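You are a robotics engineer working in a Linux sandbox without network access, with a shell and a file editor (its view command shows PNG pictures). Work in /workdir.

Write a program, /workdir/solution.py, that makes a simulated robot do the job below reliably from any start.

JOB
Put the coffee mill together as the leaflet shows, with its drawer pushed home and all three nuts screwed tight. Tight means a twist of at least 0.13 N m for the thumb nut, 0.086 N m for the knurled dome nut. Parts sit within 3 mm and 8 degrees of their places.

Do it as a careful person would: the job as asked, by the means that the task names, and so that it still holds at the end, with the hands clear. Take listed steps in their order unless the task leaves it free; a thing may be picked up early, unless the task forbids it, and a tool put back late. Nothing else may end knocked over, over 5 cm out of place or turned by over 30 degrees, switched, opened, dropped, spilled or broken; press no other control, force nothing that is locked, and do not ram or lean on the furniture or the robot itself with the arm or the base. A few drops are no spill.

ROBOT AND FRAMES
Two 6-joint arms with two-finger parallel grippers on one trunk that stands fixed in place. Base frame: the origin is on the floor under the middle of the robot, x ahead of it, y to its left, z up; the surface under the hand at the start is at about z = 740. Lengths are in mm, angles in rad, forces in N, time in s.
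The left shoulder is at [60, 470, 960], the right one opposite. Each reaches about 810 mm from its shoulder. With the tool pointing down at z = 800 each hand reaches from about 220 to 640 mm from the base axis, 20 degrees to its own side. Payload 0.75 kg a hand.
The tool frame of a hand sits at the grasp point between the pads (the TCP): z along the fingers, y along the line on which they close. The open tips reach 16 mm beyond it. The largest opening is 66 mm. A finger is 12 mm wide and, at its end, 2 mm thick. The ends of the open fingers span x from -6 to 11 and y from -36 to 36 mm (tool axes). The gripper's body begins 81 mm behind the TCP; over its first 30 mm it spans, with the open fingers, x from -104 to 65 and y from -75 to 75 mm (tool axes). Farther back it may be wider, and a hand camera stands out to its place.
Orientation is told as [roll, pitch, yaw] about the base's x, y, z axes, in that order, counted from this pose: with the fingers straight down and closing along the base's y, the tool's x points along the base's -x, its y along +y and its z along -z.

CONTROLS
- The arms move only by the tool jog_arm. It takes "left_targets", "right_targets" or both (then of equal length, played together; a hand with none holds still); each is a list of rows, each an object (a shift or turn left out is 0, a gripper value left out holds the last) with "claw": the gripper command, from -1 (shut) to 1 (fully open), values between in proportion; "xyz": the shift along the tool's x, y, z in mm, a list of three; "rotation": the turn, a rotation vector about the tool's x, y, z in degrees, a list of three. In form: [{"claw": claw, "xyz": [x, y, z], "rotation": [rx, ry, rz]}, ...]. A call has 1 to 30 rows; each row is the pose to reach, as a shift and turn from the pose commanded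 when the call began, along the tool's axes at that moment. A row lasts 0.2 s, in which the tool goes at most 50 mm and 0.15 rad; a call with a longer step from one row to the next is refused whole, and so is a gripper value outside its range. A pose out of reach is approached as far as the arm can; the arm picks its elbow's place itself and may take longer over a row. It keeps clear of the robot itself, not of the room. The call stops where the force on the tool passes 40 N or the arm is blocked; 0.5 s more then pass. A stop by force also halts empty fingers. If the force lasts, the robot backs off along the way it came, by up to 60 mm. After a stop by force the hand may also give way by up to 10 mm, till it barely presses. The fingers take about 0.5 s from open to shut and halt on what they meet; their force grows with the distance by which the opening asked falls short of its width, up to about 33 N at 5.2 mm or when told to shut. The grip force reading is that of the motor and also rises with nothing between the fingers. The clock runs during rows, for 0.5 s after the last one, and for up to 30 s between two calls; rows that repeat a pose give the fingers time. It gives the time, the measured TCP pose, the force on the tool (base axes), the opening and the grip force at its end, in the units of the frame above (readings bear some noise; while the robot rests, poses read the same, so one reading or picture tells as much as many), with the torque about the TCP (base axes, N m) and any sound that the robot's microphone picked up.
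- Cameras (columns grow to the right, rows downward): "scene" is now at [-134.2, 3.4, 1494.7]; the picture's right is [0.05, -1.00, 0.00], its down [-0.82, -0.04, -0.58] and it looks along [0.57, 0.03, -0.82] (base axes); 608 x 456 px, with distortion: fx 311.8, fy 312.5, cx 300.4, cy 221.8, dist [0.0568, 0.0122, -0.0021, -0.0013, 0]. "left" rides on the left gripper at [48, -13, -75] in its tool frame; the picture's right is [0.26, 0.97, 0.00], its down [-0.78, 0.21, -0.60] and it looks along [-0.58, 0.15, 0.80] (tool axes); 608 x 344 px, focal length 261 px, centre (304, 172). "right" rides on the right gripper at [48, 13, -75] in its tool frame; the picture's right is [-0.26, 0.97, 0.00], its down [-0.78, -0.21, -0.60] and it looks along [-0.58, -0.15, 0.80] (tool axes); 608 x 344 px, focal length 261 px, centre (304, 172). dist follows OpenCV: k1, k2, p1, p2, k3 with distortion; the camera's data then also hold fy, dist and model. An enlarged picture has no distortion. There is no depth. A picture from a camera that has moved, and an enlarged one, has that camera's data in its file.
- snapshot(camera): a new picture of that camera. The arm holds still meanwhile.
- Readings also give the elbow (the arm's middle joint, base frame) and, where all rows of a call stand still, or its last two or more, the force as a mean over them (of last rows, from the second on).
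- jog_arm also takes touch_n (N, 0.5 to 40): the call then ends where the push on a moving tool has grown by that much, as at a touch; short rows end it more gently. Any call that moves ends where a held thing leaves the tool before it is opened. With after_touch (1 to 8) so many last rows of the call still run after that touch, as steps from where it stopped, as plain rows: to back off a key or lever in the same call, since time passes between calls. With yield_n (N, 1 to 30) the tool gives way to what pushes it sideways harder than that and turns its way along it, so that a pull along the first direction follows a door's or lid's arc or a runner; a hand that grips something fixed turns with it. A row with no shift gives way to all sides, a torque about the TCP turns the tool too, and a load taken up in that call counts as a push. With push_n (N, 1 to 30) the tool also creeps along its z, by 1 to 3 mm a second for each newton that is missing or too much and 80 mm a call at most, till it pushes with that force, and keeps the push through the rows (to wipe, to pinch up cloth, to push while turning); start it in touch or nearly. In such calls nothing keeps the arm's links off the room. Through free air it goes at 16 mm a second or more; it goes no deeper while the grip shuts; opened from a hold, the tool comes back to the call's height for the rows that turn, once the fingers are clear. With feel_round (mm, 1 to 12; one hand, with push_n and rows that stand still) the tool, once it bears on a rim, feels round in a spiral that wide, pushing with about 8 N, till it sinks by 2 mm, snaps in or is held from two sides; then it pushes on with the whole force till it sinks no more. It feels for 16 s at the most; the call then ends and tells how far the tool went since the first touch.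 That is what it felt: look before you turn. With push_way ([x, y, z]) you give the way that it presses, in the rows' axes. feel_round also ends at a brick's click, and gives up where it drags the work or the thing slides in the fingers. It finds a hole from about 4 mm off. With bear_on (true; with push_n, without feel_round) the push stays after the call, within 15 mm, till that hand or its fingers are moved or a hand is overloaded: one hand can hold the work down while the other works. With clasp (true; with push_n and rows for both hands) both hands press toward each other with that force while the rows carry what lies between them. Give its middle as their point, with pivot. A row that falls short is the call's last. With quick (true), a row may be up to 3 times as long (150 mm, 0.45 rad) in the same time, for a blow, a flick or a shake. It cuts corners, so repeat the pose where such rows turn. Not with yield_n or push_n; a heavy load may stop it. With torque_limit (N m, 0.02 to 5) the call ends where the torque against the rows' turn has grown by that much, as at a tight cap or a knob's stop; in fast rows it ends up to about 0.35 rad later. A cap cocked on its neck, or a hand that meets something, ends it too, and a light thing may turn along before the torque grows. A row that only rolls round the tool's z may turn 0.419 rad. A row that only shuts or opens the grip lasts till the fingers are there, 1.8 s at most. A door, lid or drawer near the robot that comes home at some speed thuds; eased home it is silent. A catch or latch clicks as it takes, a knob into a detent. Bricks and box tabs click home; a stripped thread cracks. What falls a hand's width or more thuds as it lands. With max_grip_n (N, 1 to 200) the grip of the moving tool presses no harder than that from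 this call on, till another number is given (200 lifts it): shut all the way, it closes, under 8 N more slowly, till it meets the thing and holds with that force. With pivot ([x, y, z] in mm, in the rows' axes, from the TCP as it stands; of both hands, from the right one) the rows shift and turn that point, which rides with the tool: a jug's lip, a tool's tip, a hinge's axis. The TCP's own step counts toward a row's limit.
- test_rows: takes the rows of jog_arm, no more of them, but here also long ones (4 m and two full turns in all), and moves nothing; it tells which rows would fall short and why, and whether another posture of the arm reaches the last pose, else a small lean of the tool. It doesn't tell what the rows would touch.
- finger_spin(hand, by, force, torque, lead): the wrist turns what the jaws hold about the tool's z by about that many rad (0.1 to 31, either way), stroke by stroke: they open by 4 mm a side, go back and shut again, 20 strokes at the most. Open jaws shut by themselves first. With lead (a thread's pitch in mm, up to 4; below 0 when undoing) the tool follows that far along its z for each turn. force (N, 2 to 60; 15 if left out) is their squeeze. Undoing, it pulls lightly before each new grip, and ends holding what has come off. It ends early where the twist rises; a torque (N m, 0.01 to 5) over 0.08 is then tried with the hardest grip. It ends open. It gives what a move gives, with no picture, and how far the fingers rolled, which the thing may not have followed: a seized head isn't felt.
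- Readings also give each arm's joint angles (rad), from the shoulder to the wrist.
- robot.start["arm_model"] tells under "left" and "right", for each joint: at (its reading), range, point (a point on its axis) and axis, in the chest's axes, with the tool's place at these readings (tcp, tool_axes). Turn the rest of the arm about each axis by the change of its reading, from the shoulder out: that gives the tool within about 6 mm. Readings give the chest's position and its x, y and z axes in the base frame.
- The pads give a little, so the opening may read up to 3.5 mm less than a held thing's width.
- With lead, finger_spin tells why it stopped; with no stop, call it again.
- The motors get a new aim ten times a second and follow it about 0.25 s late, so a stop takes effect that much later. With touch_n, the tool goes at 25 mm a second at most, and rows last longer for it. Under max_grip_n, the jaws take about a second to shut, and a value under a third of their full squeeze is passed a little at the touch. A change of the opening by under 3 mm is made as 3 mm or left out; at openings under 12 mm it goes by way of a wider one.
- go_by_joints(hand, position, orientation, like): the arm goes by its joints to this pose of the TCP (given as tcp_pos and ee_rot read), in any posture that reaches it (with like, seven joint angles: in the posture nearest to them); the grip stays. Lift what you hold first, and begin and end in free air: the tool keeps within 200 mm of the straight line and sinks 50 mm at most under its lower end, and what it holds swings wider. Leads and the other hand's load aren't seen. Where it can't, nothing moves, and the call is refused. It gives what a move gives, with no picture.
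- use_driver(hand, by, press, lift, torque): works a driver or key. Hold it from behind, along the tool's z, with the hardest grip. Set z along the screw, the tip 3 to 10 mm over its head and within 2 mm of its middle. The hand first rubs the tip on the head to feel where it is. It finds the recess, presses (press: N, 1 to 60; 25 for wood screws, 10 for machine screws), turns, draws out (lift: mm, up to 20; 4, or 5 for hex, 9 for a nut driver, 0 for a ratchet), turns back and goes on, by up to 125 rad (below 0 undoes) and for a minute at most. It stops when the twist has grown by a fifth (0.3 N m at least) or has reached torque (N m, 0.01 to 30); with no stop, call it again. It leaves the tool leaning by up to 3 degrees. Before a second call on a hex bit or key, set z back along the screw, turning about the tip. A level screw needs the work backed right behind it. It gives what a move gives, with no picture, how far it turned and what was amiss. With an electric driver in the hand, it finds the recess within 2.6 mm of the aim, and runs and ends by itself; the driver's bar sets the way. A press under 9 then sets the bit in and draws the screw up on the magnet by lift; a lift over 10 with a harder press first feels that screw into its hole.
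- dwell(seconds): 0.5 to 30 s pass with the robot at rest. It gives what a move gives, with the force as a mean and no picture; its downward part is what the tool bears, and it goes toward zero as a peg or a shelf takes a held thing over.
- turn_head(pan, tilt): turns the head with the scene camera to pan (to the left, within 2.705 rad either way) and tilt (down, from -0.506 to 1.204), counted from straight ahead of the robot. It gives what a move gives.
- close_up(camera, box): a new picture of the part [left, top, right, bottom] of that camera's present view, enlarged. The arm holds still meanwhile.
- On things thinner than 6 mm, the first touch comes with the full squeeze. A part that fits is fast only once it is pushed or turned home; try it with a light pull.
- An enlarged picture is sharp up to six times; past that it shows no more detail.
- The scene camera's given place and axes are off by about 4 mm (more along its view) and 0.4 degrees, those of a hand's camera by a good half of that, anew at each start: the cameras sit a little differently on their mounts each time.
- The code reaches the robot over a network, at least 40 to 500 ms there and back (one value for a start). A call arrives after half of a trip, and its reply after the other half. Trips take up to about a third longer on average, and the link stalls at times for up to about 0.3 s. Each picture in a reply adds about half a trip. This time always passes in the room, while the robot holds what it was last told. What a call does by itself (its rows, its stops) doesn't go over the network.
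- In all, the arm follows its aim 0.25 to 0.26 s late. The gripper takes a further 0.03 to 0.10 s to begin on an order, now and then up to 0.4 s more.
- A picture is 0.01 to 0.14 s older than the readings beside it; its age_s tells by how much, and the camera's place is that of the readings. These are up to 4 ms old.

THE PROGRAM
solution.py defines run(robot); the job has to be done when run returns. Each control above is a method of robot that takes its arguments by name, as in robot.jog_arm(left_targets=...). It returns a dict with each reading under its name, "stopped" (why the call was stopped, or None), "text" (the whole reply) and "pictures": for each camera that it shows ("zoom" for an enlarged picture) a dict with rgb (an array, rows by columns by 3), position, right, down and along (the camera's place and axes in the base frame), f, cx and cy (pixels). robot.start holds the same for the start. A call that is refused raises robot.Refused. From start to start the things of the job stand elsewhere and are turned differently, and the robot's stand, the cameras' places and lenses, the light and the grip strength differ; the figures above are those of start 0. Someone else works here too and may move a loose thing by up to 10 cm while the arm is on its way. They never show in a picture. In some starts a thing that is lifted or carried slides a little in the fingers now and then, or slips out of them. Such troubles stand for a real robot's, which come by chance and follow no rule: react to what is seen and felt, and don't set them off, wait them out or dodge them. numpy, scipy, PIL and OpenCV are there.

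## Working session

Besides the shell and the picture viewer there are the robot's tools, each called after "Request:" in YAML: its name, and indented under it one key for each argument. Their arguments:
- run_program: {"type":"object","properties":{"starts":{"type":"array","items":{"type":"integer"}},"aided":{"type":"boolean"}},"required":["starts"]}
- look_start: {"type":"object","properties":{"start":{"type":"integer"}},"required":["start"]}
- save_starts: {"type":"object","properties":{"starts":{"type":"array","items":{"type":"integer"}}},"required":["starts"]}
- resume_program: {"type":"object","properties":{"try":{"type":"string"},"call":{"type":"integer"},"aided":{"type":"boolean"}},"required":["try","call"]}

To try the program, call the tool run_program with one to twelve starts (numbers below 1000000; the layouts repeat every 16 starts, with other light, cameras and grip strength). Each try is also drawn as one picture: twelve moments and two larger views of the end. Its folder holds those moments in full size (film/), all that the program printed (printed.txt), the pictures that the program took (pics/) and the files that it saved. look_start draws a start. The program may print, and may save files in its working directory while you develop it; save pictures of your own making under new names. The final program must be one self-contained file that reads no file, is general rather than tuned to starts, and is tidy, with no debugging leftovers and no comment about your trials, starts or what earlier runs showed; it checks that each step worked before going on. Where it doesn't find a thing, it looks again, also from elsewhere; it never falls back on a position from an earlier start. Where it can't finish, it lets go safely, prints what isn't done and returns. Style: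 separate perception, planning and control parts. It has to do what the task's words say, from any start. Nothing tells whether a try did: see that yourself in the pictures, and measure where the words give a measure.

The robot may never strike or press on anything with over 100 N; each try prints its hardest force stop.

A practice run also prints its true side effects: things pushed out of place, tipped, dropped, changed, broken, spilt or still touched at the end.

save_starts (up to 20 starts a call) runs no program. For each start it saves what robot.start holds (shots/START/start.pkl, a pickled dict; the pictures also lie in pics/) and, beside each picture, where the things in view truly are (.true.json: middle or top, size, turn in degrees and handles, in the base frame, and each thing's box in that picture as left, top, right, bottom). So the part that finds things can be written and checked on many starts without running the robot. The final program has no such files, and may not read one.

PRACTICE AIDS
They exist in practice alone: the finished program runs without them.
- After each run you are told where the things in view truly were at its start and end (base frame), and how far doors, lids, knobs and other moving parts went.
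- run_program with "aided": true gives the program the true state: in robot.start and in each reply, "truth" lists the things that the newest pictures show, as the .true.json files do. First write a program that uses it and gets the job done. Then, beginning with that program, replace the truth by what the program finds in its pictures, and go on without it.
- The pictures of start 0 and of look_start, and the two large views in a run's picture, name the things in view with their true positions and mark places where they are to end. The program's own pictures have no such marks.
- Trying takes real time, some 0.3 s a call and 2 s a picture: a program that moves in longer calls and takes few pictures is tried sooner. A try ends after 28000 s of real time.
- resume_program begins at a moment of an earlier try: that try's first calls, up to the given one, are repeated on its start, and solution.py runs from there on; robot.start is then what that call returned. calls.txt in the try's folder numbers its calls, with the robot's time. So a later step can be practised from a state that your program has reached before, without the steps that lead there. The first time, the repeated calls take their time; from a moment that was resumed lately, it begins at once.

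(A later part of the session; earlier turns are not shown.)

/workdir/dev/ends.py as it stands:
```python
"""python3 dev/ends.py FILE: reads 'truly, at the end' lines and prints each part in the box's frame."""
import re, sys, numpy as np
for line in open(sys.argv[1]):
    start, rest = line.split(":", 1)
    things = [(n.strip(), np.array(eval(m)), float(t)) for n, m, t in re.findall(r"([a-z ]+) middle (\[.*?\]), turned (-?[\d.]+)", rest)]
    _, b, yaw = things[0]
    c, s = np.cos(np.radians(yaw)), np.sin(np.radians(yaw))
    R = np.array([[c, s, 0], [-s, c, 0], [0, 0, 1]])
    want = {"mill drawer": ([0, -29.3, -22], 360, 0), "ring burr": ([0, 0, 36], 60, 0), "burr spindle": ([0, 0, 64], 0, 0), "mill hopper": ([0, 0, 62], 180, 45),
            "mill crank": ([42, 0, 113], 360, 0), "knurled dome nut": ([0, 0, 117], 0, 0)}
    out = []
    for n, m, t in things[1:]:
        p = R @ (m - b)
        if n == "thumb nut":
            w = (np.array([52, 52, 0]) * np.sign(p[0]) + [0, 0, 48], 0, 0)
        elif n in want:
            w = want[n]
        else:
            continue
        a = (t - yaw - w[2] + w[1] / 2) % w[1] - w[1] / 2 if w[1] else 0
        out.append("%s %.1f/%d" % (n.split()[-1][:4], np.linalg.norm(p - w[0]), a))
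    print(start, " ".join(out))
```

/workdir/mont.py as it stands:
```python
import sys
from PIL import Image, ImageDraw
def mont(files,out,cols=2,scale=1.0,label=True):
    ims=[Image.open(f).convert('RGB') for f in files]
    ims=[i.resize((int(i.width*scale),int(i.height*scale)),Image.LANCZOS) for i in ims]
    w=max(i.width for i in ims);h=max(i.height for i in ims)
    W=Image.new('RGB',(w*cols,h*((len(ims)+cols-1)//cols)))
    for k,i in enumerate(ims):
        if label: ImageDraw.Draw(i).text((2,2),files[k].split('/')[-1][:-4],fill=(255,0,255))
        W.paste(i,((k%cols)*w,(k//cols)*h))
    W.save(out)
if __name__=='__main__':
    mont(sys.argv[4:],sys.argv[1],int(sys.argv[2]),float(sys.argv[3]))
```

Request:
run_program:
  starts: [317,318,319,320,333,334,335,336]

```text
start 317: the program ran to its end; ended at 289 s after 163 calls; force stops 0; side effects: none; picture: runs/062_start317/film.png
truly, at the start (base frame, mm): coffee mill box middle [439.0, 14.0, 791.0], turned -64.0 degrees; mill drawer middle [590.0, 280.0, 769.0], turned 63.0 degrees; ring burr middle [446.0, 158.0, 762.0], turned 74.0 degrees; burr spindle middle [615.0, 180.0, 804.0], turned -90.0 degrees; mill hopper middle [605.0, -205.0, 776.0], turned -90.0 degrees; mill crank middle [390.0, -278.0, 764.0], turned -1.0 degrees; thumb nut middle [460.0, -139.0, 758.0], turned -5.0 degrees; thumb nut middle [520.0, -205.0, 758.0], turned 90.0 degrees; knurled dome nut middle [475.0, -255.0, 760.0], turned 70.0 degrees; burr board middle [545.0, 225.0, 752.0], turned -90.0 degrees; hopper board middle [545.0, -205.0, 745.0], turned -90.0 degrees
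truly, at the end (base frame, mm): coffee mill box middle [306.0, -82.0, 791.0], turned -175.0 degrees; mill drawer middle [307.0, 124.0, 797.0], turned 151.0 degrees; ring burr middle [446.0, 158.0, 762.0], turned 74.0 degrees; burr spindle middle [615.0, 180.0, 804.0], turned -90.0 degrees; mill hopper middle [605.0, -205.0, 776.0], turned -90.0 degrees; mill crank middle [390.0, -278.0, 764.0], turned -1.0 degrees; thumb nut middle [460.0, -139.0, 758.0], turned -5.0 degrees; thumb nut middle [520.0, -205.0, 758.0], turned 90.0 degrees; knurled dome nut middle [475.0, -255.0, 760.0], turned 70.0 degrees
Could not put in the drawer: the drawer has slipped out of the fingers.
Could not put in the drawer: the drawer does not sit right in the fingers.
Could not put in the drawer: the drawer is not where it was.
Could not put in the drawer: no drawer is in sight.
Could not put in the drawer: no drawer is in sight.
Not done: put in the drawer, push the drawer home, put in the ring burr, put in the spindle, put on the hopper, put on the first thumb nut, tighten the first thumb nut, put on the second thumb nut, tighten the second thumb nut, put on the crank, put on the dome nut, tighten the dome nut, turn the crank as the leaflet shows, see that the drawer is still home.

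start 318: the program ran to its end; ended at 1708 s after 894 calls; force stops 0; side effects: none; picture: runs/062_start318/film.png
truly, at the start (base frame, mm): coffee mill box middle [480.0, 1.0, 791.0], turned 100.0 degrees; mill drawer middle [493.0, 314.0, 769.0], turned -112.0 degrees; ring burr middle [623.0, 293.0, 762.0], turned 159.0 degrees; burr spindle middle [620.0, 186.0, 804.0], turned -82.0 degrees; mill hopper middle [605.0, -205.0, 776.0], turned -90.0 degrees; mill crank middle [561.0, -326.0, 758.0], turned 179.0 degrees; thumb nut middle [432.0, -131.0, 758.0], turned 68.0 degrees; thumb nut middle [512.0, -189.0, 758.0], turned 23.0 degrees; knurled dome nut middle [414.0, -312.0, 750.0], turned -75.0 degrees; burr board middle [544.0, 220.0, 752.0], turned -82.0 degrees; hopper board middle [545.0, -205.0, 745.0], turned -90.0 degrees
truly, at the end (base frame, mm): coffee mill box middle [295.0, -73.0, 791.0], turned -178.0 degrees; mill drawer middle [293.0, -44.0, 769.0], turned -178.0 degrees; ring burr middle [294.0, -73.0, 827.0], turned 62.0 degrees; burr spindle middle [294.0, -72.0, 855.0], turned -73.0 degrees; mill hopper middle [294.0, -72.0, 853.0], turned -133.0 degrees; mill crank middle [252.0, -74.0, 904.0], turned -177.0 degrees; thumb nut middle [244.0, -127.0, 839.0], turned 157.0 degrees; thumb nut middle [345.0, -19.0, 839.0], turned 23.0 degrees; knurled dome nut middle [293.0, -72.0, 908.0], turned -31.0 degrees
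Could not put on the hopper: the hopper has slipped out of the fingers.
Could not put on the first thumb nut: the thumb nut has slipped out of the fingers.
Could not put on the crank: the crank has slipped out of the fingers.
Could not put on the crank: the crank has slipped out of the fingers.
The coffee mill is put together.

start 319: the program ran to its end; ended at 1387 s after 783 calls; force stops 0; side effects: none; picture: runs/062_start319/film.png
truly, at the start (base frame, mm): coffee mill box middle [521.0, -46.0, 791.0], turned -81.0 degrees; mill drawer middle [498.0, 248.0, 769.0], turned 162.0 degrees; ring burr middle [405.0, 142.0, 758.0], turned 163.0 degrees; burr spindle middle [611.0, 117.0, 804.0], turned -95.0 degrees; mill hopper middle [605.0, -255.0, 776.0], turned -90.0 degrees; mill crank middle [460.0, -256.0, 768.0], turned -90.0 degrees; thumb nut middle [525.0, -167.0, 758.0], turned 162.0 degrees; thumb nut middle [533.0, -216.0, 758.0], turned 41.0 degrees; knurled dome nut middle [485.0, -381.0, 750.0], turned 93.0 degrees; hopper board middle [545.0, -255.0, 745.0], turned -90.0 degrees; burr board middle [545.0, 168.0, 752.0], turned -95.0 degrees
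truly, at the end (base frame, mm): coffee mill box middle [292.0, -77.0, 791.0], turned -175.0 degrees; mill drawer middle [288.0, -48.0, 769.0], turned -175.0 degrees; ring burr middle [291.0, -77.0, 827.0], turned -115.0 degrees; burr spindle middle [290.0, -77.0, 855.0], turned -71.0 degrees; mill hopper middle [291.0, -77.0, 853.0], turned -130.0 degrees; mill crank middle [249.0, -81.0, 903.0], turned -175.0 degrees; thumb nut middle [244.0, -133.0, 839.0], turned -53.0 degrees; thumb nut middle [339.0, -21.0, 839.0], turned 74.0 degrees; knurled dome nut middle [290.0, -77.0, 908.0], turned -48.0 degrees
Could not put on the crank: the crank is not where it was.
The coffee mill is put together.

start 320: the program ran to its end; ended at 1390 s after 808 calls; force stops 0; side effects: none; picture: runs/062_start320/film.png
truly, at the start (base frame, mm): coffee mill box middle [440.0, 120.0, 791.0], turned -164.0 degrees; mill drawer middle [534.0, 431.0, 768.0], turned 68.0 degrees; ring burr middle [410.0, 258.0, 759.0], turned 86.0 degrees; burr spindle middle [613.0, 280.0, 804.0], turned -93.0 degrees; mill hopper middle [613.0, -136.0, 776.0], turned 80.0 degrees; mill crank middle [460.0, -106.0, 768.0], turned -90.0 degrees; thumb nut middle [428.0, -28.0, 758.0], turned -35.0 degrees; thumb nut middle [525.0, -39.0, 758.0], turned -108.0 degrees; knurled dome nut middle [492.0, -208.0, 760.0], turned 148.0 degrees; hopper board middle [545.0, -105.0, 745.0], turned -90.0 degrees
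truly, at the end (base frame, mm): coffee mill box middle [305.0, -82.0, 791.0], turned 179.0 degrees; mill drawer middle [306.0, -52.0, 769.0], turned 180.0 degrees; ring burr middle [305.0, -82.0, 827.0], turned -60.0 degrees; burr spindle middle [305.0, -81.0, 855.0], turned -76.0 degrees; mill hopper middle [305.0, -81.0, 853.0], turned -136.0 degrees; mill crank middle [263.0, -80.0, 903.0], turned 180.0 degrees; thumb nut middle [253.0, -133.0, 839.0], turned 134.0 degrees; thumb nut middle [358.0, -30.0, 839.0], turned -40.0 degrees; knurled dome nut middle [304.0, -80.0, 908.0], turned 44.0 degrees; burr board middle [545.0, 328.0, 752.0], turned -93.0 degrees
The coffee mill is put together.

start 333: the program ran to its end; ended at 1309 s after 801 calls; force stops 0; side effects: none; picture: runs/062_start333/film.png
truly, at the start (base frame, mm): coffee mill box middle [439.0, 14.0, 791.0], turned -64.0 degrees; mill drawer middle [590.0, 280.0, 769.0], turned 63.0 degrees; ring burr middle [446.0, 158.0, 762.0], turned 74.0 degrees; burr spindle middle [615.0, 180.0, 804.0], turned -90.0 degrees; mill hopper middle [605.0, -205.0, 776.0], turned -90.0 degrees; mill crank middle [390.0, -278.0, 764.0], turned -1.0 degrees; thumb nut middle [460.0, -139.0, 758.0], turned -5.0 degrees; thumb nut middle [520.0, -205.0, 758.0], turned 90.0 degrees; knurled dome nut middle [475.0, -255.0, 760.0], turned 70.0 degrees; hopper board middle [545.0, -205.0, 745.0], turned -90.0 degrees; burr board middle [545.0, 225.0, 752.0], turned -90.0 degrees
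truly, at the end (base frame, mm): coffee mill box middle [297.0, -88.0, 791.0], turned -178.0 degrees; mill drawer middle [295.0, -59.0, 769.0], turned -177.0 degrees; ring burr middle [296.0, -88.0, 827.0], turned -58.0 degrees; burr spindle middle [296.0, -88.0, 855.0], turned -74.0 degrees; mill hopper middle [296.0, -88.0, 853.0], turned -132.0 degrees; mill crank middle [253.0, -89.0, 903.0], turned -178.0 degrees; thumb nut middle [247.0, -142.0, 839.0], turned 143.0 degrees; thumb nut middle [347.0, -34.0, 839.0], turned 10.0 degrees; knurled dome nut middle [295.0, -87.0, 908.0], turned -3.0 degrees
The coffee mill is put together.

start 334: the program ran to its end; ended at 1447 s after 839 calls; force stops 0; side effects: none; picture: runs/062_start334/film.png
truly, at the start (base frame, mm): coffee mill box middle [480.0, 1.0, 791.0], turned 100.0 degrees; mill drawer middle [493.0, 314.0, 769.0], turned -112.0 degrees; ring burr middle [623.0, 293.0, 762.0], turned 159.0 degrees; burr spindle middle [620.0, 186.0, 804.0], turned -82.0 degrees; mill hopper middle [605.0, -205.0, 776.0], turned -90.0 degrees; mill crank middle [561.0, -326.0, 758.0], turned 179.0 degrees; thumb nut middle [432.0, -131.0, 758.0], turned 68.0 degrees; thumb nut middle [512.0, -189.0, 758.0], turned 23.0 degrees; knurled dome nut middle [414.0, -312.0, 750.0], turned -75.0 degrees; burr board middle [544.0, 220.0, 752.0], turned -82.0 degrees; hopper board middle [545.0, -205.0, 745.0], turned -90.0 degrees
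truly, at the end (base frame, mm): coffee mill box middle [291.0, -77.0, 791.0], turned -178.0 degrees; mill drawer middle [291.0, -48.0, 769.0], turned -178.0 degrees; ring burr middle [291.0, -77.0, 827.0], turned 62.0 degrees; burr spindle middle [291.0, -77.0, 855.0], turned -74.0 degrees; mill hopper middle [291.0, -77.0, 853.0], turned -133.0 degrees; mill crank middle [248.0, -77.0, 903.0], turned -178.0 degrees; thumb nut middle [241.0, -131.0, 839.0], turned -159.0 degrees; thumb nut middle [341.0, -24.0, 839.0], turned 28.0 degrees; knurled dome nut middle [289.0, -76.0, 908.0], turned -41.0 degrees
The coffee mill is put together.

start 335: the program ran to its end; ended at 1364 s after 799 calls; force stops 0; side effects: none; picture: runs/062_start335/film.png
truly, at the start (base frame, mm): coffee mill box middle [521.0, -46.0, 791.0], turned -81.0 degrees; mill drawer middle [498.0, 248.0, 769.0], turned 162.0 degrees; ring burr middle [405.0, 142.0, 758.0], turned 163.0 degrees; burr spindle middle [611.0, 117.0, 804.0], turned -95.0 degrees; mill hopper middle [605.0, -255.0, 776.0], turned -90.0 degrees; mill crank middle [460.0, -256.0, 768.0], turned -90.0 degrees; thumb nut middle [525.0, -167.0, 758.0], turned 162.0 degrees; thumb nut middle [533.0, -216.0, 758.0], turned 41.0 degrees; knurled dome nut middle [485.0, -381.0, 750.0], turned 93.0 degrees; burr board middle [545.0, 168.0, 752.0], turned -95.0 degrees; hopper board middle [545.0, -255.0, 745.0], turned -90.0 degrees
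truly, at the end (base frame, mm): coffee mill box middle [294.0, -78.0, 791.0], turned -179.0 degrees; mill drawer middle [292.0, -49.0, 769.0], turned -179.0 degrees; ring burr middle [294.0, -78.0, 827.0], turned -119.0 degrees; burr spindle middle [293.0, -78.0, 855.0], turned -70.0 degrees; mill hopper middle [294.0, -77.0, 853.0], turned -134.0 degrees; mill crank middle [251.0, -78.0, 903.0], turned -178.0 degrees; thumb nut middle [243.0, -131.0, 839.0], turned -46.0 degrees; thumb nut middle [345.0, -25.0, 839.0], turned 67.0 degrees; knurled dome nut middle [292.0, -77.0, 908.0], turned 85.0 degrees
The coffee mill is put together.

start 336: the program ran to its end; ended at 1461 s after 765 calls; force stops 0; side effects: none; picture: runs/062_start336/film.png
truly, at the start (base frame, mm): coffee mill box middle [440.0, 120.0, 791.0], turned -164.0 degrees; mill drawer middle [534.0, 431.0, 768.0], turned 68.0 degrees; ring burr middle [410.0, 258.0, 759.0], turned 86.0 degrees; burr spindle middle [613.0, 280.0, 804.0], turned -93.0 degrees; mill hopper middle [613.0, -136.0, 776.0], turned 80.0 degrees; mill crank middle [460.0, -106.0, 768.0], turned -90.0 degrees; thumb nut middle [428.0, -28.0, 758.0], turned -35.0 degrees; thumb nut middle [525.0, -39.0, 758.0], turned -108.0 degrees; knurled dome nut middle [492.0, -208.0, 760.0], turned 148.0 degrees; burr board middle [545.0, 328.0, 752.0], turned -93.0 degrees; hopper board middle [545.0, -105.0, 745.0], turned -90.0 degrees
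truly, at the end (base frame, mm): coffee mill box middle [305.0, -83.0, 791.0], turned 179.0 degrees; mill drawer middle [306.0, -54.0, 769.0], turned 179.0 degrees; ring burr middle [305.0, -83.0, 827.0], turned 179.0 degrees; burr spindle middle [305.0, -83.0, 855.0], turned -138.0 degrees; mill hopper middle [305.0, -83.0, 853.0], turned -137.0 degrees; mill crank middle [262.0, -81.0, 903.0], turned 178.0 degrees; thumb nut middle [252.0, -134.0, 839.0], turned 134.0 degrees; thumb nut middle [358.0, -32.0, 839.0], turned -40.0 degrees; knurled dome nut middle [304.0, -82.0, 908.0], turned -35.0 degrees; burr board middle [545.0, 328.0, 752.0], turned -93.0 degrees
The coffee mill is put together.
```

```bash
cd /workdir; cd runs/062_start317; awk '{printf "%s:%s:%s ", $1,$2,substr($4,1,1)}' calls.txt | fold -w 200; echo; ls pics/*.png | xargs -n1 basename | tr '\n' ' '; cd pics; python3 /workdir/mont.py /tmp/m.png 4 0.62 $(ls *_zoom.png | sed -n 13,44p)
```

```text
1:0.1:c 2:0.5:c 3:4.1:j 4:6.7:j 5:8.0:t 6:8.2:s 7:8.4:c 8:8.6:c 9:8.8:c 10:9.0:c 11:9.2:c 12:9.5:c 13:23.7:j 14:23.9:c 15:27.2:j 16:30.5:j 17:30.6:c 18:34.1:j 19:50.0:j 20:50.2:c 21:51.6:j 22:51.8:c 2
3:53.2:j 24:54.4:j 25:56.0:j 26:59.2:j 27:62.6:j 28:63.6:j 29:64.9:j 30:65.0:c 31:69.7:j 32:69.9:c 33:71.3:j 34:71.5:c 35:72.9:j 36:74.0:j 37:75.0:j 38:76.3:j 39:77.5:j 40:79.1:j 41:80.7:j 42:80.9:c 4
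3:87.7:j 44:87.9:c 45:89.2:j 46:90.2:j 47:91.9:j 48:93.8:j 49:95.2:j 50:96.0:j 51:99.6:j 52:102.9:j 53:103.1:c 54:104.5:j 55:104.7:c 56:106.2:j 57:107.2:j 58:108.5:j 59:109.7:j 60:111.0:j 61:112.2:j 6
2:113.4:j 63:114.7:j 64:116.2:j 65:118.3:j 66:124.2:j 67:124.3:c 68:124.6:c 69:124.8:c 70:125.0:c 71:125.2:c 72:125.4:c 73:135.5:j 74:135.7:c 75:140.3:j 76:140.5:c 77:141.9:j 78:142.1:c 79:143.5:j 80:
144.8:j 81:146.3:j 82:148.0:j 83:148.1:c 84:153.9:j 85:154.0:c 86:156.4:j 87:156.5:c 88:161.9:j 89:162.0:c 90:162.2:c 91:162.4:c 92:162.6:c 93:162.8:c 94:163.1:c 95:176.2:j 96:176.4:c 97:177.9:j 98:17
8.9:j 99:181.4:j 100:183.7:j 101:185.1:j 102:186.0:j 103:186.9:j 104:187.1:c 105:191.5:j 106:191.7:c 107:191.9:c 108:192.1:c 109:192.3:c 110:192.6:c 111:192.8:c 112:204.9:j 113:205.1:c 114:205.9:c 115
:208.8:j 116:208.9:c 117:211.2:j 118:211.4:c 119:215.5:j 120:217.5:j 121:217.7:c 122:220.4:j 123:222.2:j 124:222.4:c 125:225.1:j 126:228.3:j 127:228.5:c 128:229.2:c 129:232.1:j 130:232.2:c 131:234.5:j
 132:237.2:j 133:237.3:c 134:240.2:j 135:240.4:c 136:240.6:c 137:240.8:c 138:241.1:c 139:241.3:c 140:241.5:c 141:253.3:j 142:253.4:c 143:256.3:j 144:256.6:c 145:259.0:j 146:259.1:c 147:263.0:j 148:265
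.1:j 149:265.2:c 150:267.8:j 151:269.7:j 152:269.8:c 153:270.9:c 154:273.4:j 155:276.6:j 156:276.8:c 157:277.3:c 158:280.1:j 159:280.2:c 160:282.6:j 161:285.5:j 162:285.6:c 163:288.5:j 
000_left.png 000_right.png 000_scene.png 001_zoom.png 002_zoom.png 007_scene.png 008_zoom.png 009_zoom.png 010_zoom.png 011_zoom.png 012_zoom.png 013_zoom.png 016_zoom.png 020_zoom.png 024_zoom.png 026_zoom.png 036_zoom.png 039_zoom.png 041_zoom.png 051_zoom.png 054_zoom.png 065_zoom.png 067_zoom.png 082_zoom.png 083_zoom.png 085_zoom.png 086_zoom.png 087_zoom.png 088_zoom.png 091_zoom.png 093_zoom.png 095_zoom.png 101_zoom.png 104_zoom.png 106_zoom.png 108_zoom.png 110_zoom.png 111_zoom.png 112_zoom.png 113_zoom.png 114_zoom.png 117_zoom.png 126_zoom.png 128_zoom.png 129_zoom.png 130_zoom.png 131_zoom.png 132_zoom.png 133_zoom.png 136_zoom.png 137_zoom.png 139_zoom.png 141_zoom.png 145_zoom.png 148_zoom.png 151_zoom.png 152_zoom.png 155_zoom.png 158_zoom.png 160_zoom.png 161_zoom.png 162_zoom.png 163_zoom.png 164_zoom.png 166_zoom.png 168_zoom.png 171_zoom.png 173_zoom.png 176_zoom.png 179_zoom.png 180_zoom.png 184_zoom.png 185_zoom.png 187_zoom.png 191_zoom.png 
```

View /tmp/m.png

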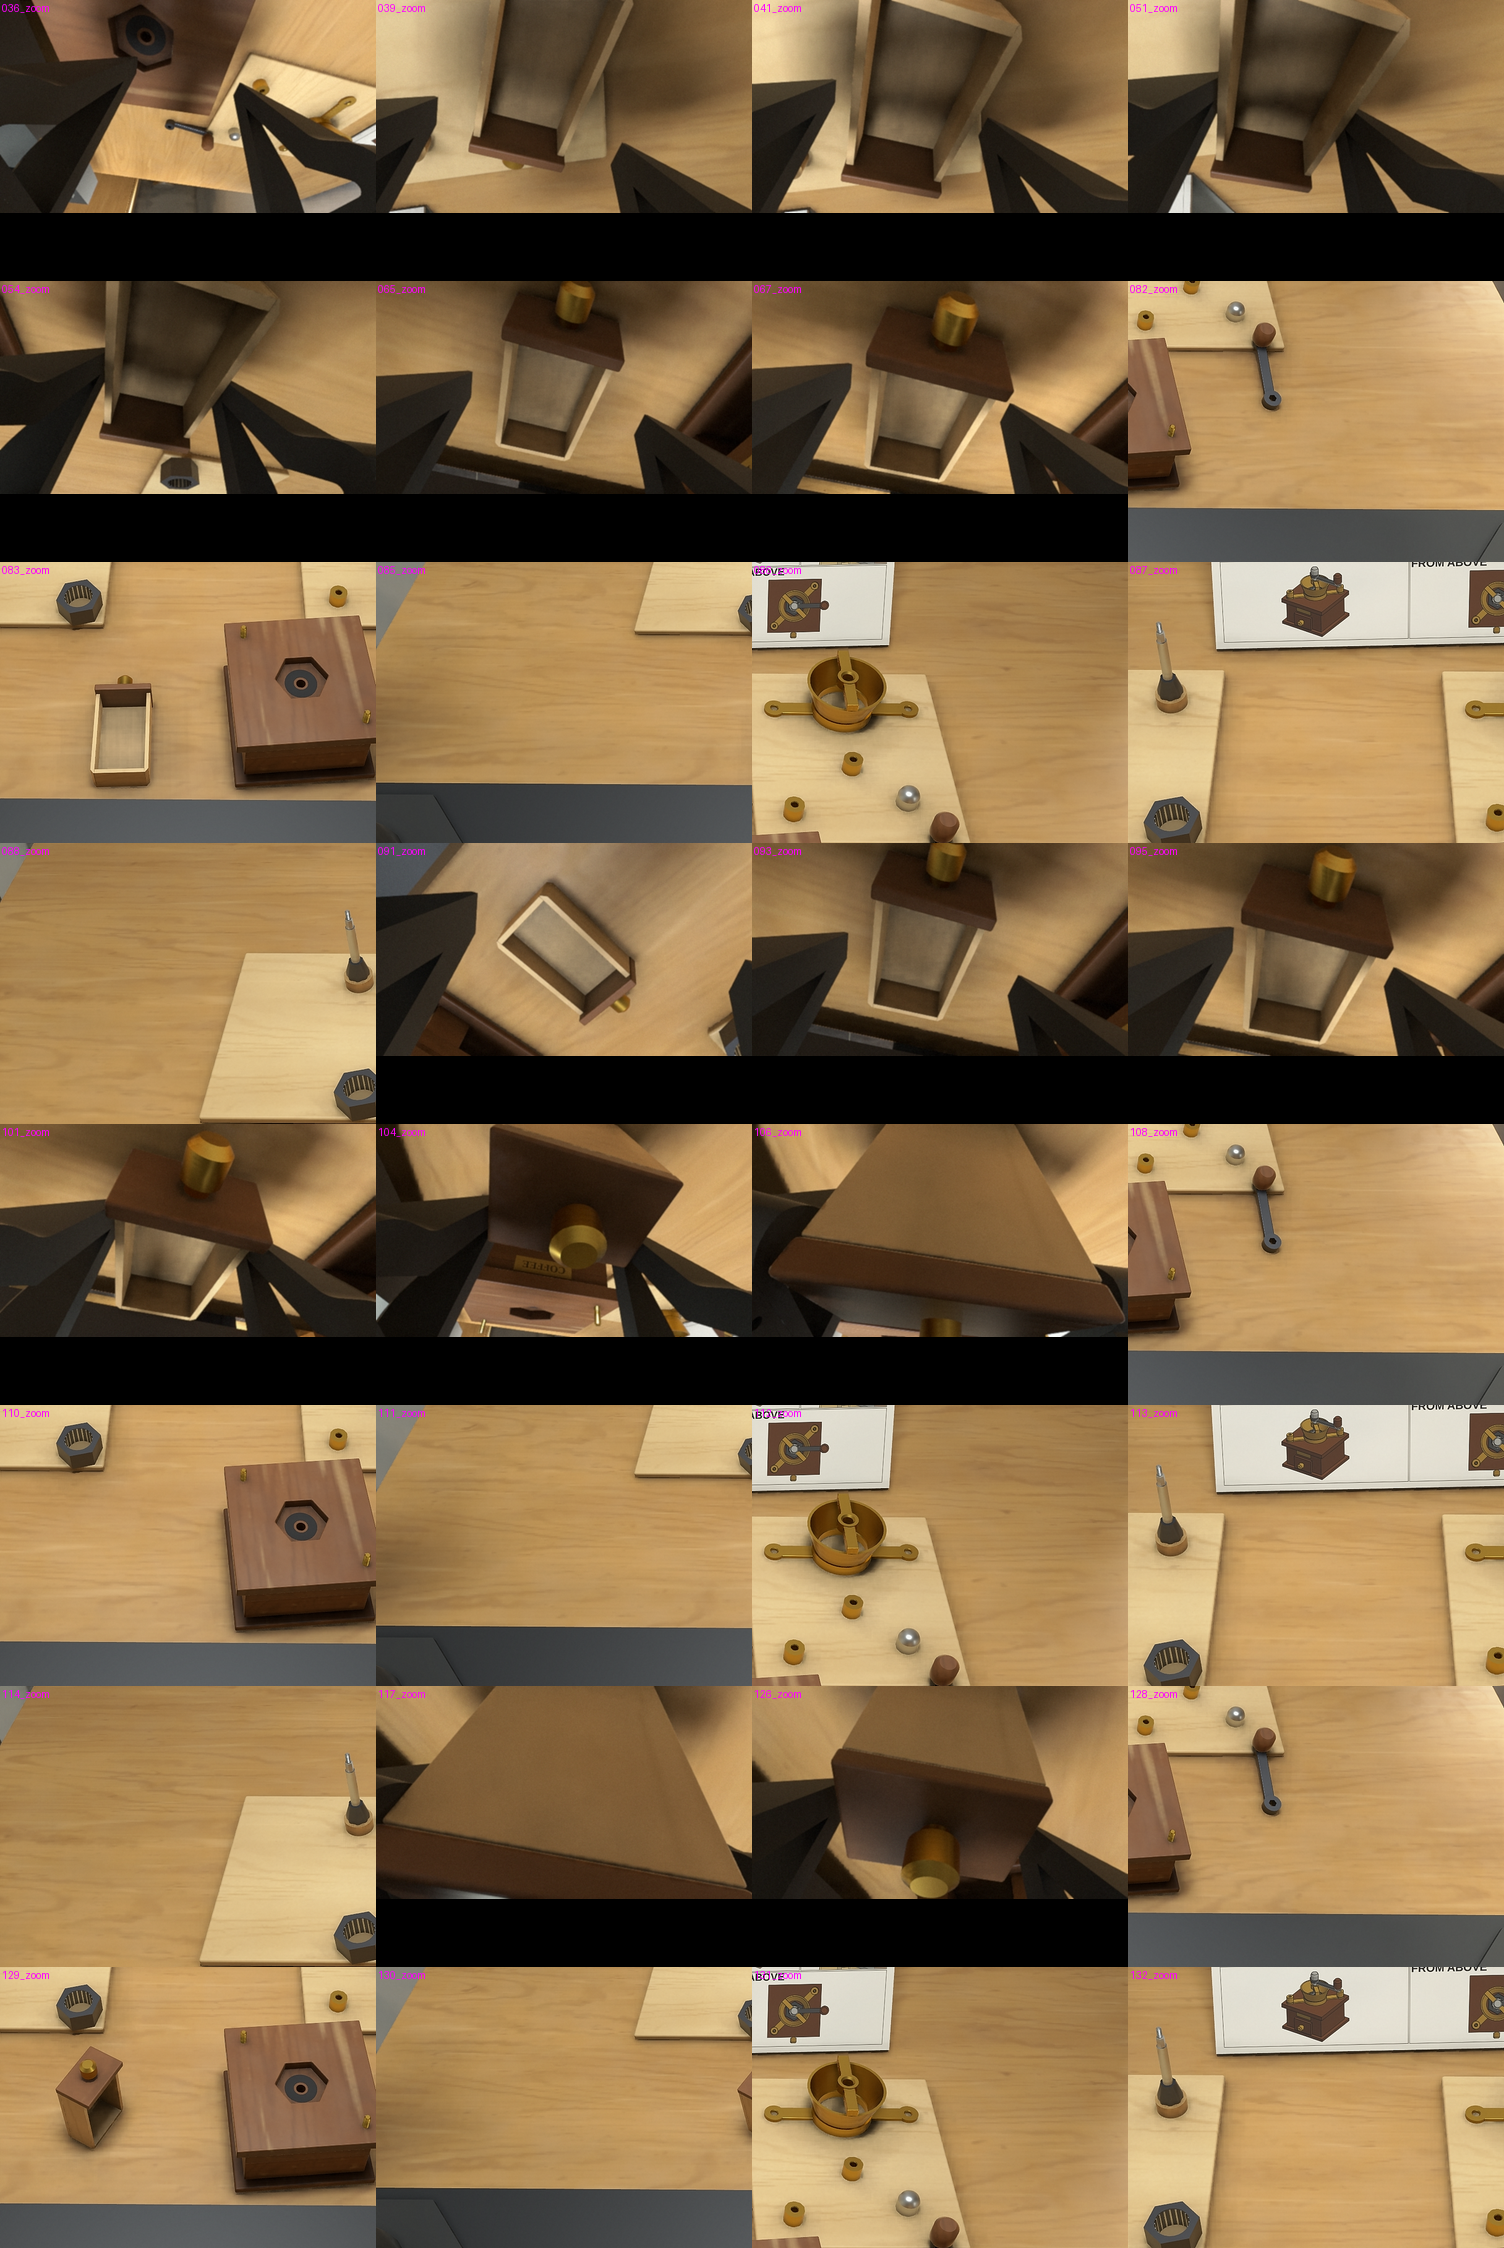

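View /workdir/runs/062_start317/film.png

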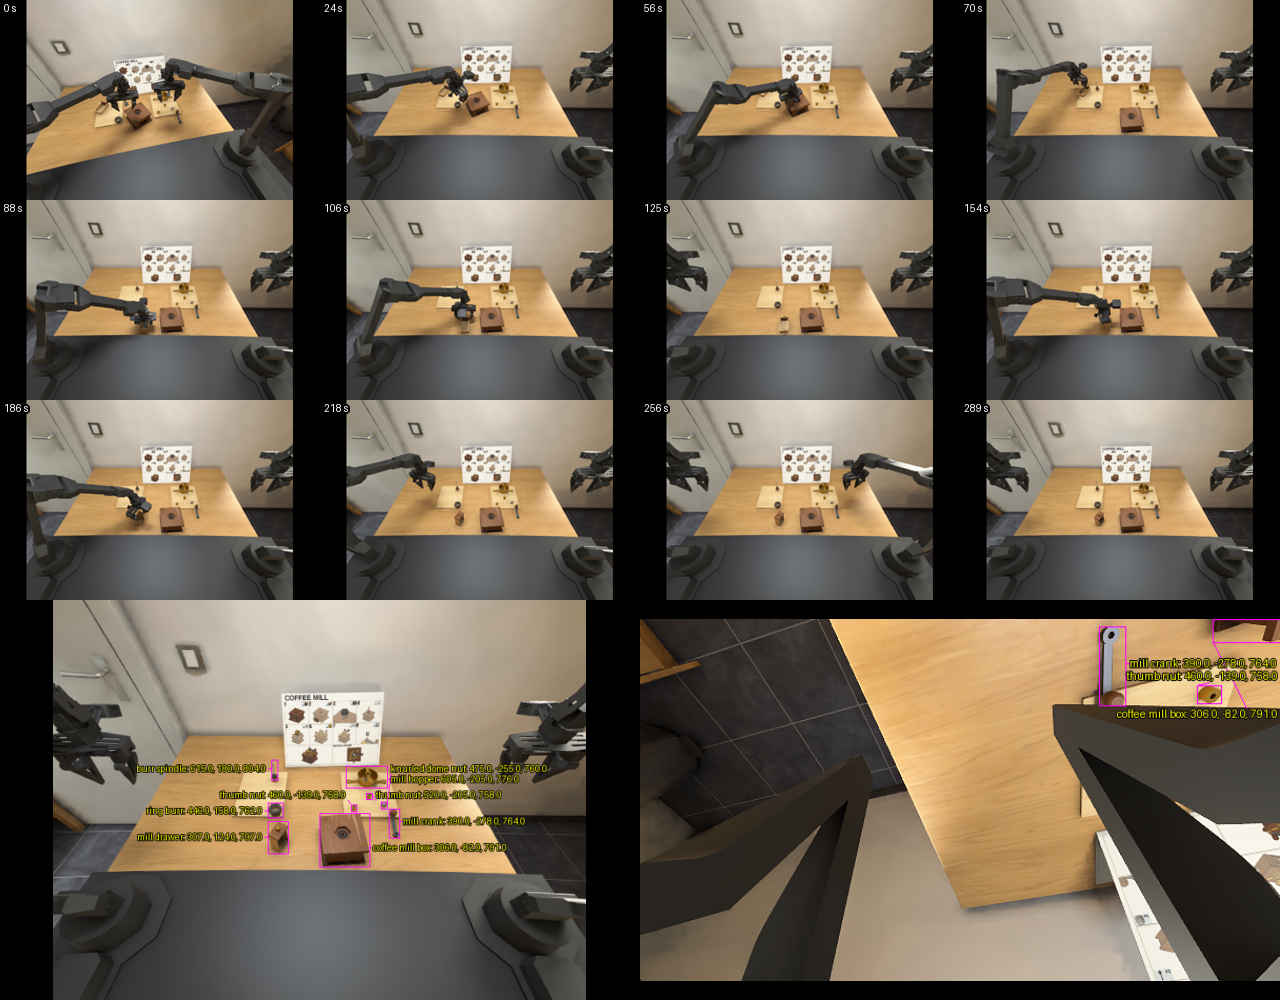

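```bash
cd /workdir; cat > /tmp/e062.txt <<'E'
318: coffee mill box middle [295.0, -73.0, 791.0], turned -178.0 degrees; mill drawer middle [293.0, -44.0, 769.0], turned -178.0 degrees; ring burr middle [294.0, -73.0, 827.0], turned 62.0 degrees; burr spindle middle [294.0, -72.0, 855.0], turned -73.0 degrees; mill hopper middle [294.0, -72.0, 853.0], turned -133.0 degrees; mill crank middle [252.0, -74.0, 904.0], turned -177.0 degrees; thumb nut middle [244.0, -127.0, 839.0], turned 157.0 degrees; thumb nut middle [345.0, -19.0, 839.0], turned 23.0 degrees; knurled dome nut middle [293.0, -72.0, 908.0], turned -31.0 degrees
319: coffee mill box middle [292.0, -77.0, 791.0], turned -175.0 degrees; mill drawer middle [288.0, -48.0, 769.0], turned -175.0 degrees; ring burr middle [291.0, -77.0, 827.0], turned -115.0 degrees; burr spindle middle [290.0, -77.0, 855.0], turned -71.0 degrees; mill hopper middle [291.0, -77.0, 853.0], turned -130.0 degrees; mill crank middle [249.0, -81.0, 903.0], turned -175.0 degrees; thumb nut middle [244.0, -133.0, 839.0], turned -53.0 degrees; thumb nut middle [339.0, -21.0, 839.0], turned 74.0 degrees; knurled dome nut middle [290.0, -77.0, 908.0], turned -48.0 degrees
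320: coffee mill box middle [305.0, -82.0, 791.0], turned 179.0 degrees; mill drawer middle [306.0, -52.0, 769.0], turned 180.0 degrees; ring burr middle [305.0, -82.0, 827.0], turned -60.0 degrees; burr spindle middle [305.0, -81.0, 855.0], turned -76.0 degrees; mill hopper middle [305.0, -81.0, 853.0], turned -136.0 degrees; mill crank middle [263.0, -80.0, 903.0], turned 180.0 degrees; thumb nut middle [253.0, -133.0, 839.0], turned 134.0 degrees; thumb nut middle [358.0, -30.0, 839.0], turned -40.0 degrees; knurled dome nut middle [304.0, -80.0, 908.0], turned 44.0 degrees
333: coffee mill box middle [297.0, -88.0, 791.0], turned -178.0 degrees; mill drawer middle [295.0, -59.0, 769.0], turned -177.0 degrees; ring burr middle [296.0, -88.0, 827.0], turned -58.0 degrees; burr spindle middle [296.0, -88.0, 855.0], turned -74.0 degrees; mill hopper middle [296.0, -88.0, 853.0], turned -132.0 degrees; mill crank middle [253.0, -89.0, 903.0], turned -178.0 degrees; thumb nut middle [247.0, -142.0, 839.0], turned 143.0 degrees; thumb nut middle [347.0, -34.0, 839.0], turned 10.0 degrees; knurled dome nut middle [295.0, -87.0, 908.0], turned -3.0 degrees
334: coffee mill box middle [291.0, -77.0, 791.0], turned -178.0 degrees; mill drawer middle [291.0, -48.0, 769.0], turned -178.0 degrees; ring burr middle [291.0, -77.0, 827.0], turned 62.0 degrees; burr spindle middle [291.0, -77.0, 855.0], turned -74.0 degrees; mill hopper middle [291.0, -77.0, 853.0], turned -133.0 degrees; mill crank middle [248.0, -77.0, 903.0], turned -178.0 degrees; thumb nut middle [241.0, -131.0, 839.0], turned -159.0 degrees; thumb nut middle [341.0, -24.0, 839.0], turned 28.0 degrees; knurled dome nut middle [289.0, -76.0, 908.0], turned -41.0 degrees
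335: coffee mill box middle [294.0, -78.0, 791.0], turned -179.0 degrees; mill drawer middle [292.0, -49.0, 769.0], turned -179.0 degrees; ring burr middle [294.0, -78.0, 827.0], turned -119.0 degrees; burr spindle middle [293.0, -78.0, 855.0], turned -70.0 degrees; mill hopper middle [294.0, -77.0, 853.0], turned -134.0 degrees; mill crank middle [251.0, -78.0, 903.0], turned -178.0 degrees; thumb nut middle [243.0, -131.0, 839.0], turned -46.0 degrees; thumb nut middle [345.0, -25.0, 839.0], turned 67.0 degrees; knurled dome nut middle [292.0, -77.0, 908.0], turned 85.0 degrees
336: coffee mill box middle [305.0, -83.0, 791.0], turned 179.0 degrees; mill drawer middle [306.0, -54.0, 769.0], turned 179.0 degrees; ring burr middle [305.0, -83.0, 827.0], turned 179.0 degrees; burr spindle middle [305.0, -83.0, 855.0], turned -138.0 degrees; mill hopper middle [305.0, -83.0, 853.0], turned -137.0 degrees; mill crank middle [262.0, -81.0, 903.0], turned 178.0 degrees; thumb nut middle [252.0, -134.0, 839.0], turned 134.0 degrees; thumb nut middle [358.0, -32.0, 839.0], turned -40.0 degrees; knurled dome nut middle [304.0, -82.0, 908.0], turned -35.0 degrees
E
python3 dev/ends.py /tmp/e062.txt; cmp solution.py solution_061.py && cmp solution.py runs/062_start336/solution.py && echo same; grep -c "Could not" runs/06[12]_start*/printed.txt | grep -v ":0"
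```

```text
318 draw 1.0/0 burr 1.0/0 spin 1.4/0 hopp 1.4/0 cran 1.1/1 nut 0.9/0 nut 0.3/0 nut 2.2/0
319 draw 1.5/0 burr 1.0/0 spin 2.0/0 hopp 1.0/0 cran 1.6/0 nut 0.8/0 nut 0.4/0 nut 2.0/0
320 draw 0.9/1 burr 0.0/1 spin 1.0/0 hopp 1.0/0 cran 1.6/1 nut 0.9/0 nut 0.9/0 nut 2.2/0
333 draw 1.0/1 burr 1.0/0 spin 1.0/0 hopp 1.0/1 cran 2.3/0 nut 0.3/0 nut 0.3/0 nut 2.2/0
334 draw 1.1/0 burr 0.0/0 spin 0.0/0 hopp 0.0/0 cran 2.0/0 nut 0.3/0 nut 0.8/0 nut 2.2/0
335 draw 1.5/0 burr 0.0/0 spin 1.0/0 hopp 1.0/0 cran 1.6/1 nut 0.1/0 nut 0.1/0 nut 2.2/0
336 draw 0.6/0 burr 0.0/0 spin 0.0/0 hopp 0.0/-1 cran 1.9/-1 nut 0.1/0 nut 0.1/0 nut 1.4/0
same
runs/061_start305/printed.txt:2
runs/061_start309/printed.txt:1
runs/061_start312/printed.txt:1
runs/061_start316/printed.txt:3
runs/062_start317/printed.txt:5
runs/062_start318/printed.txt:4
runs/062_start319/printed.txt:1
```

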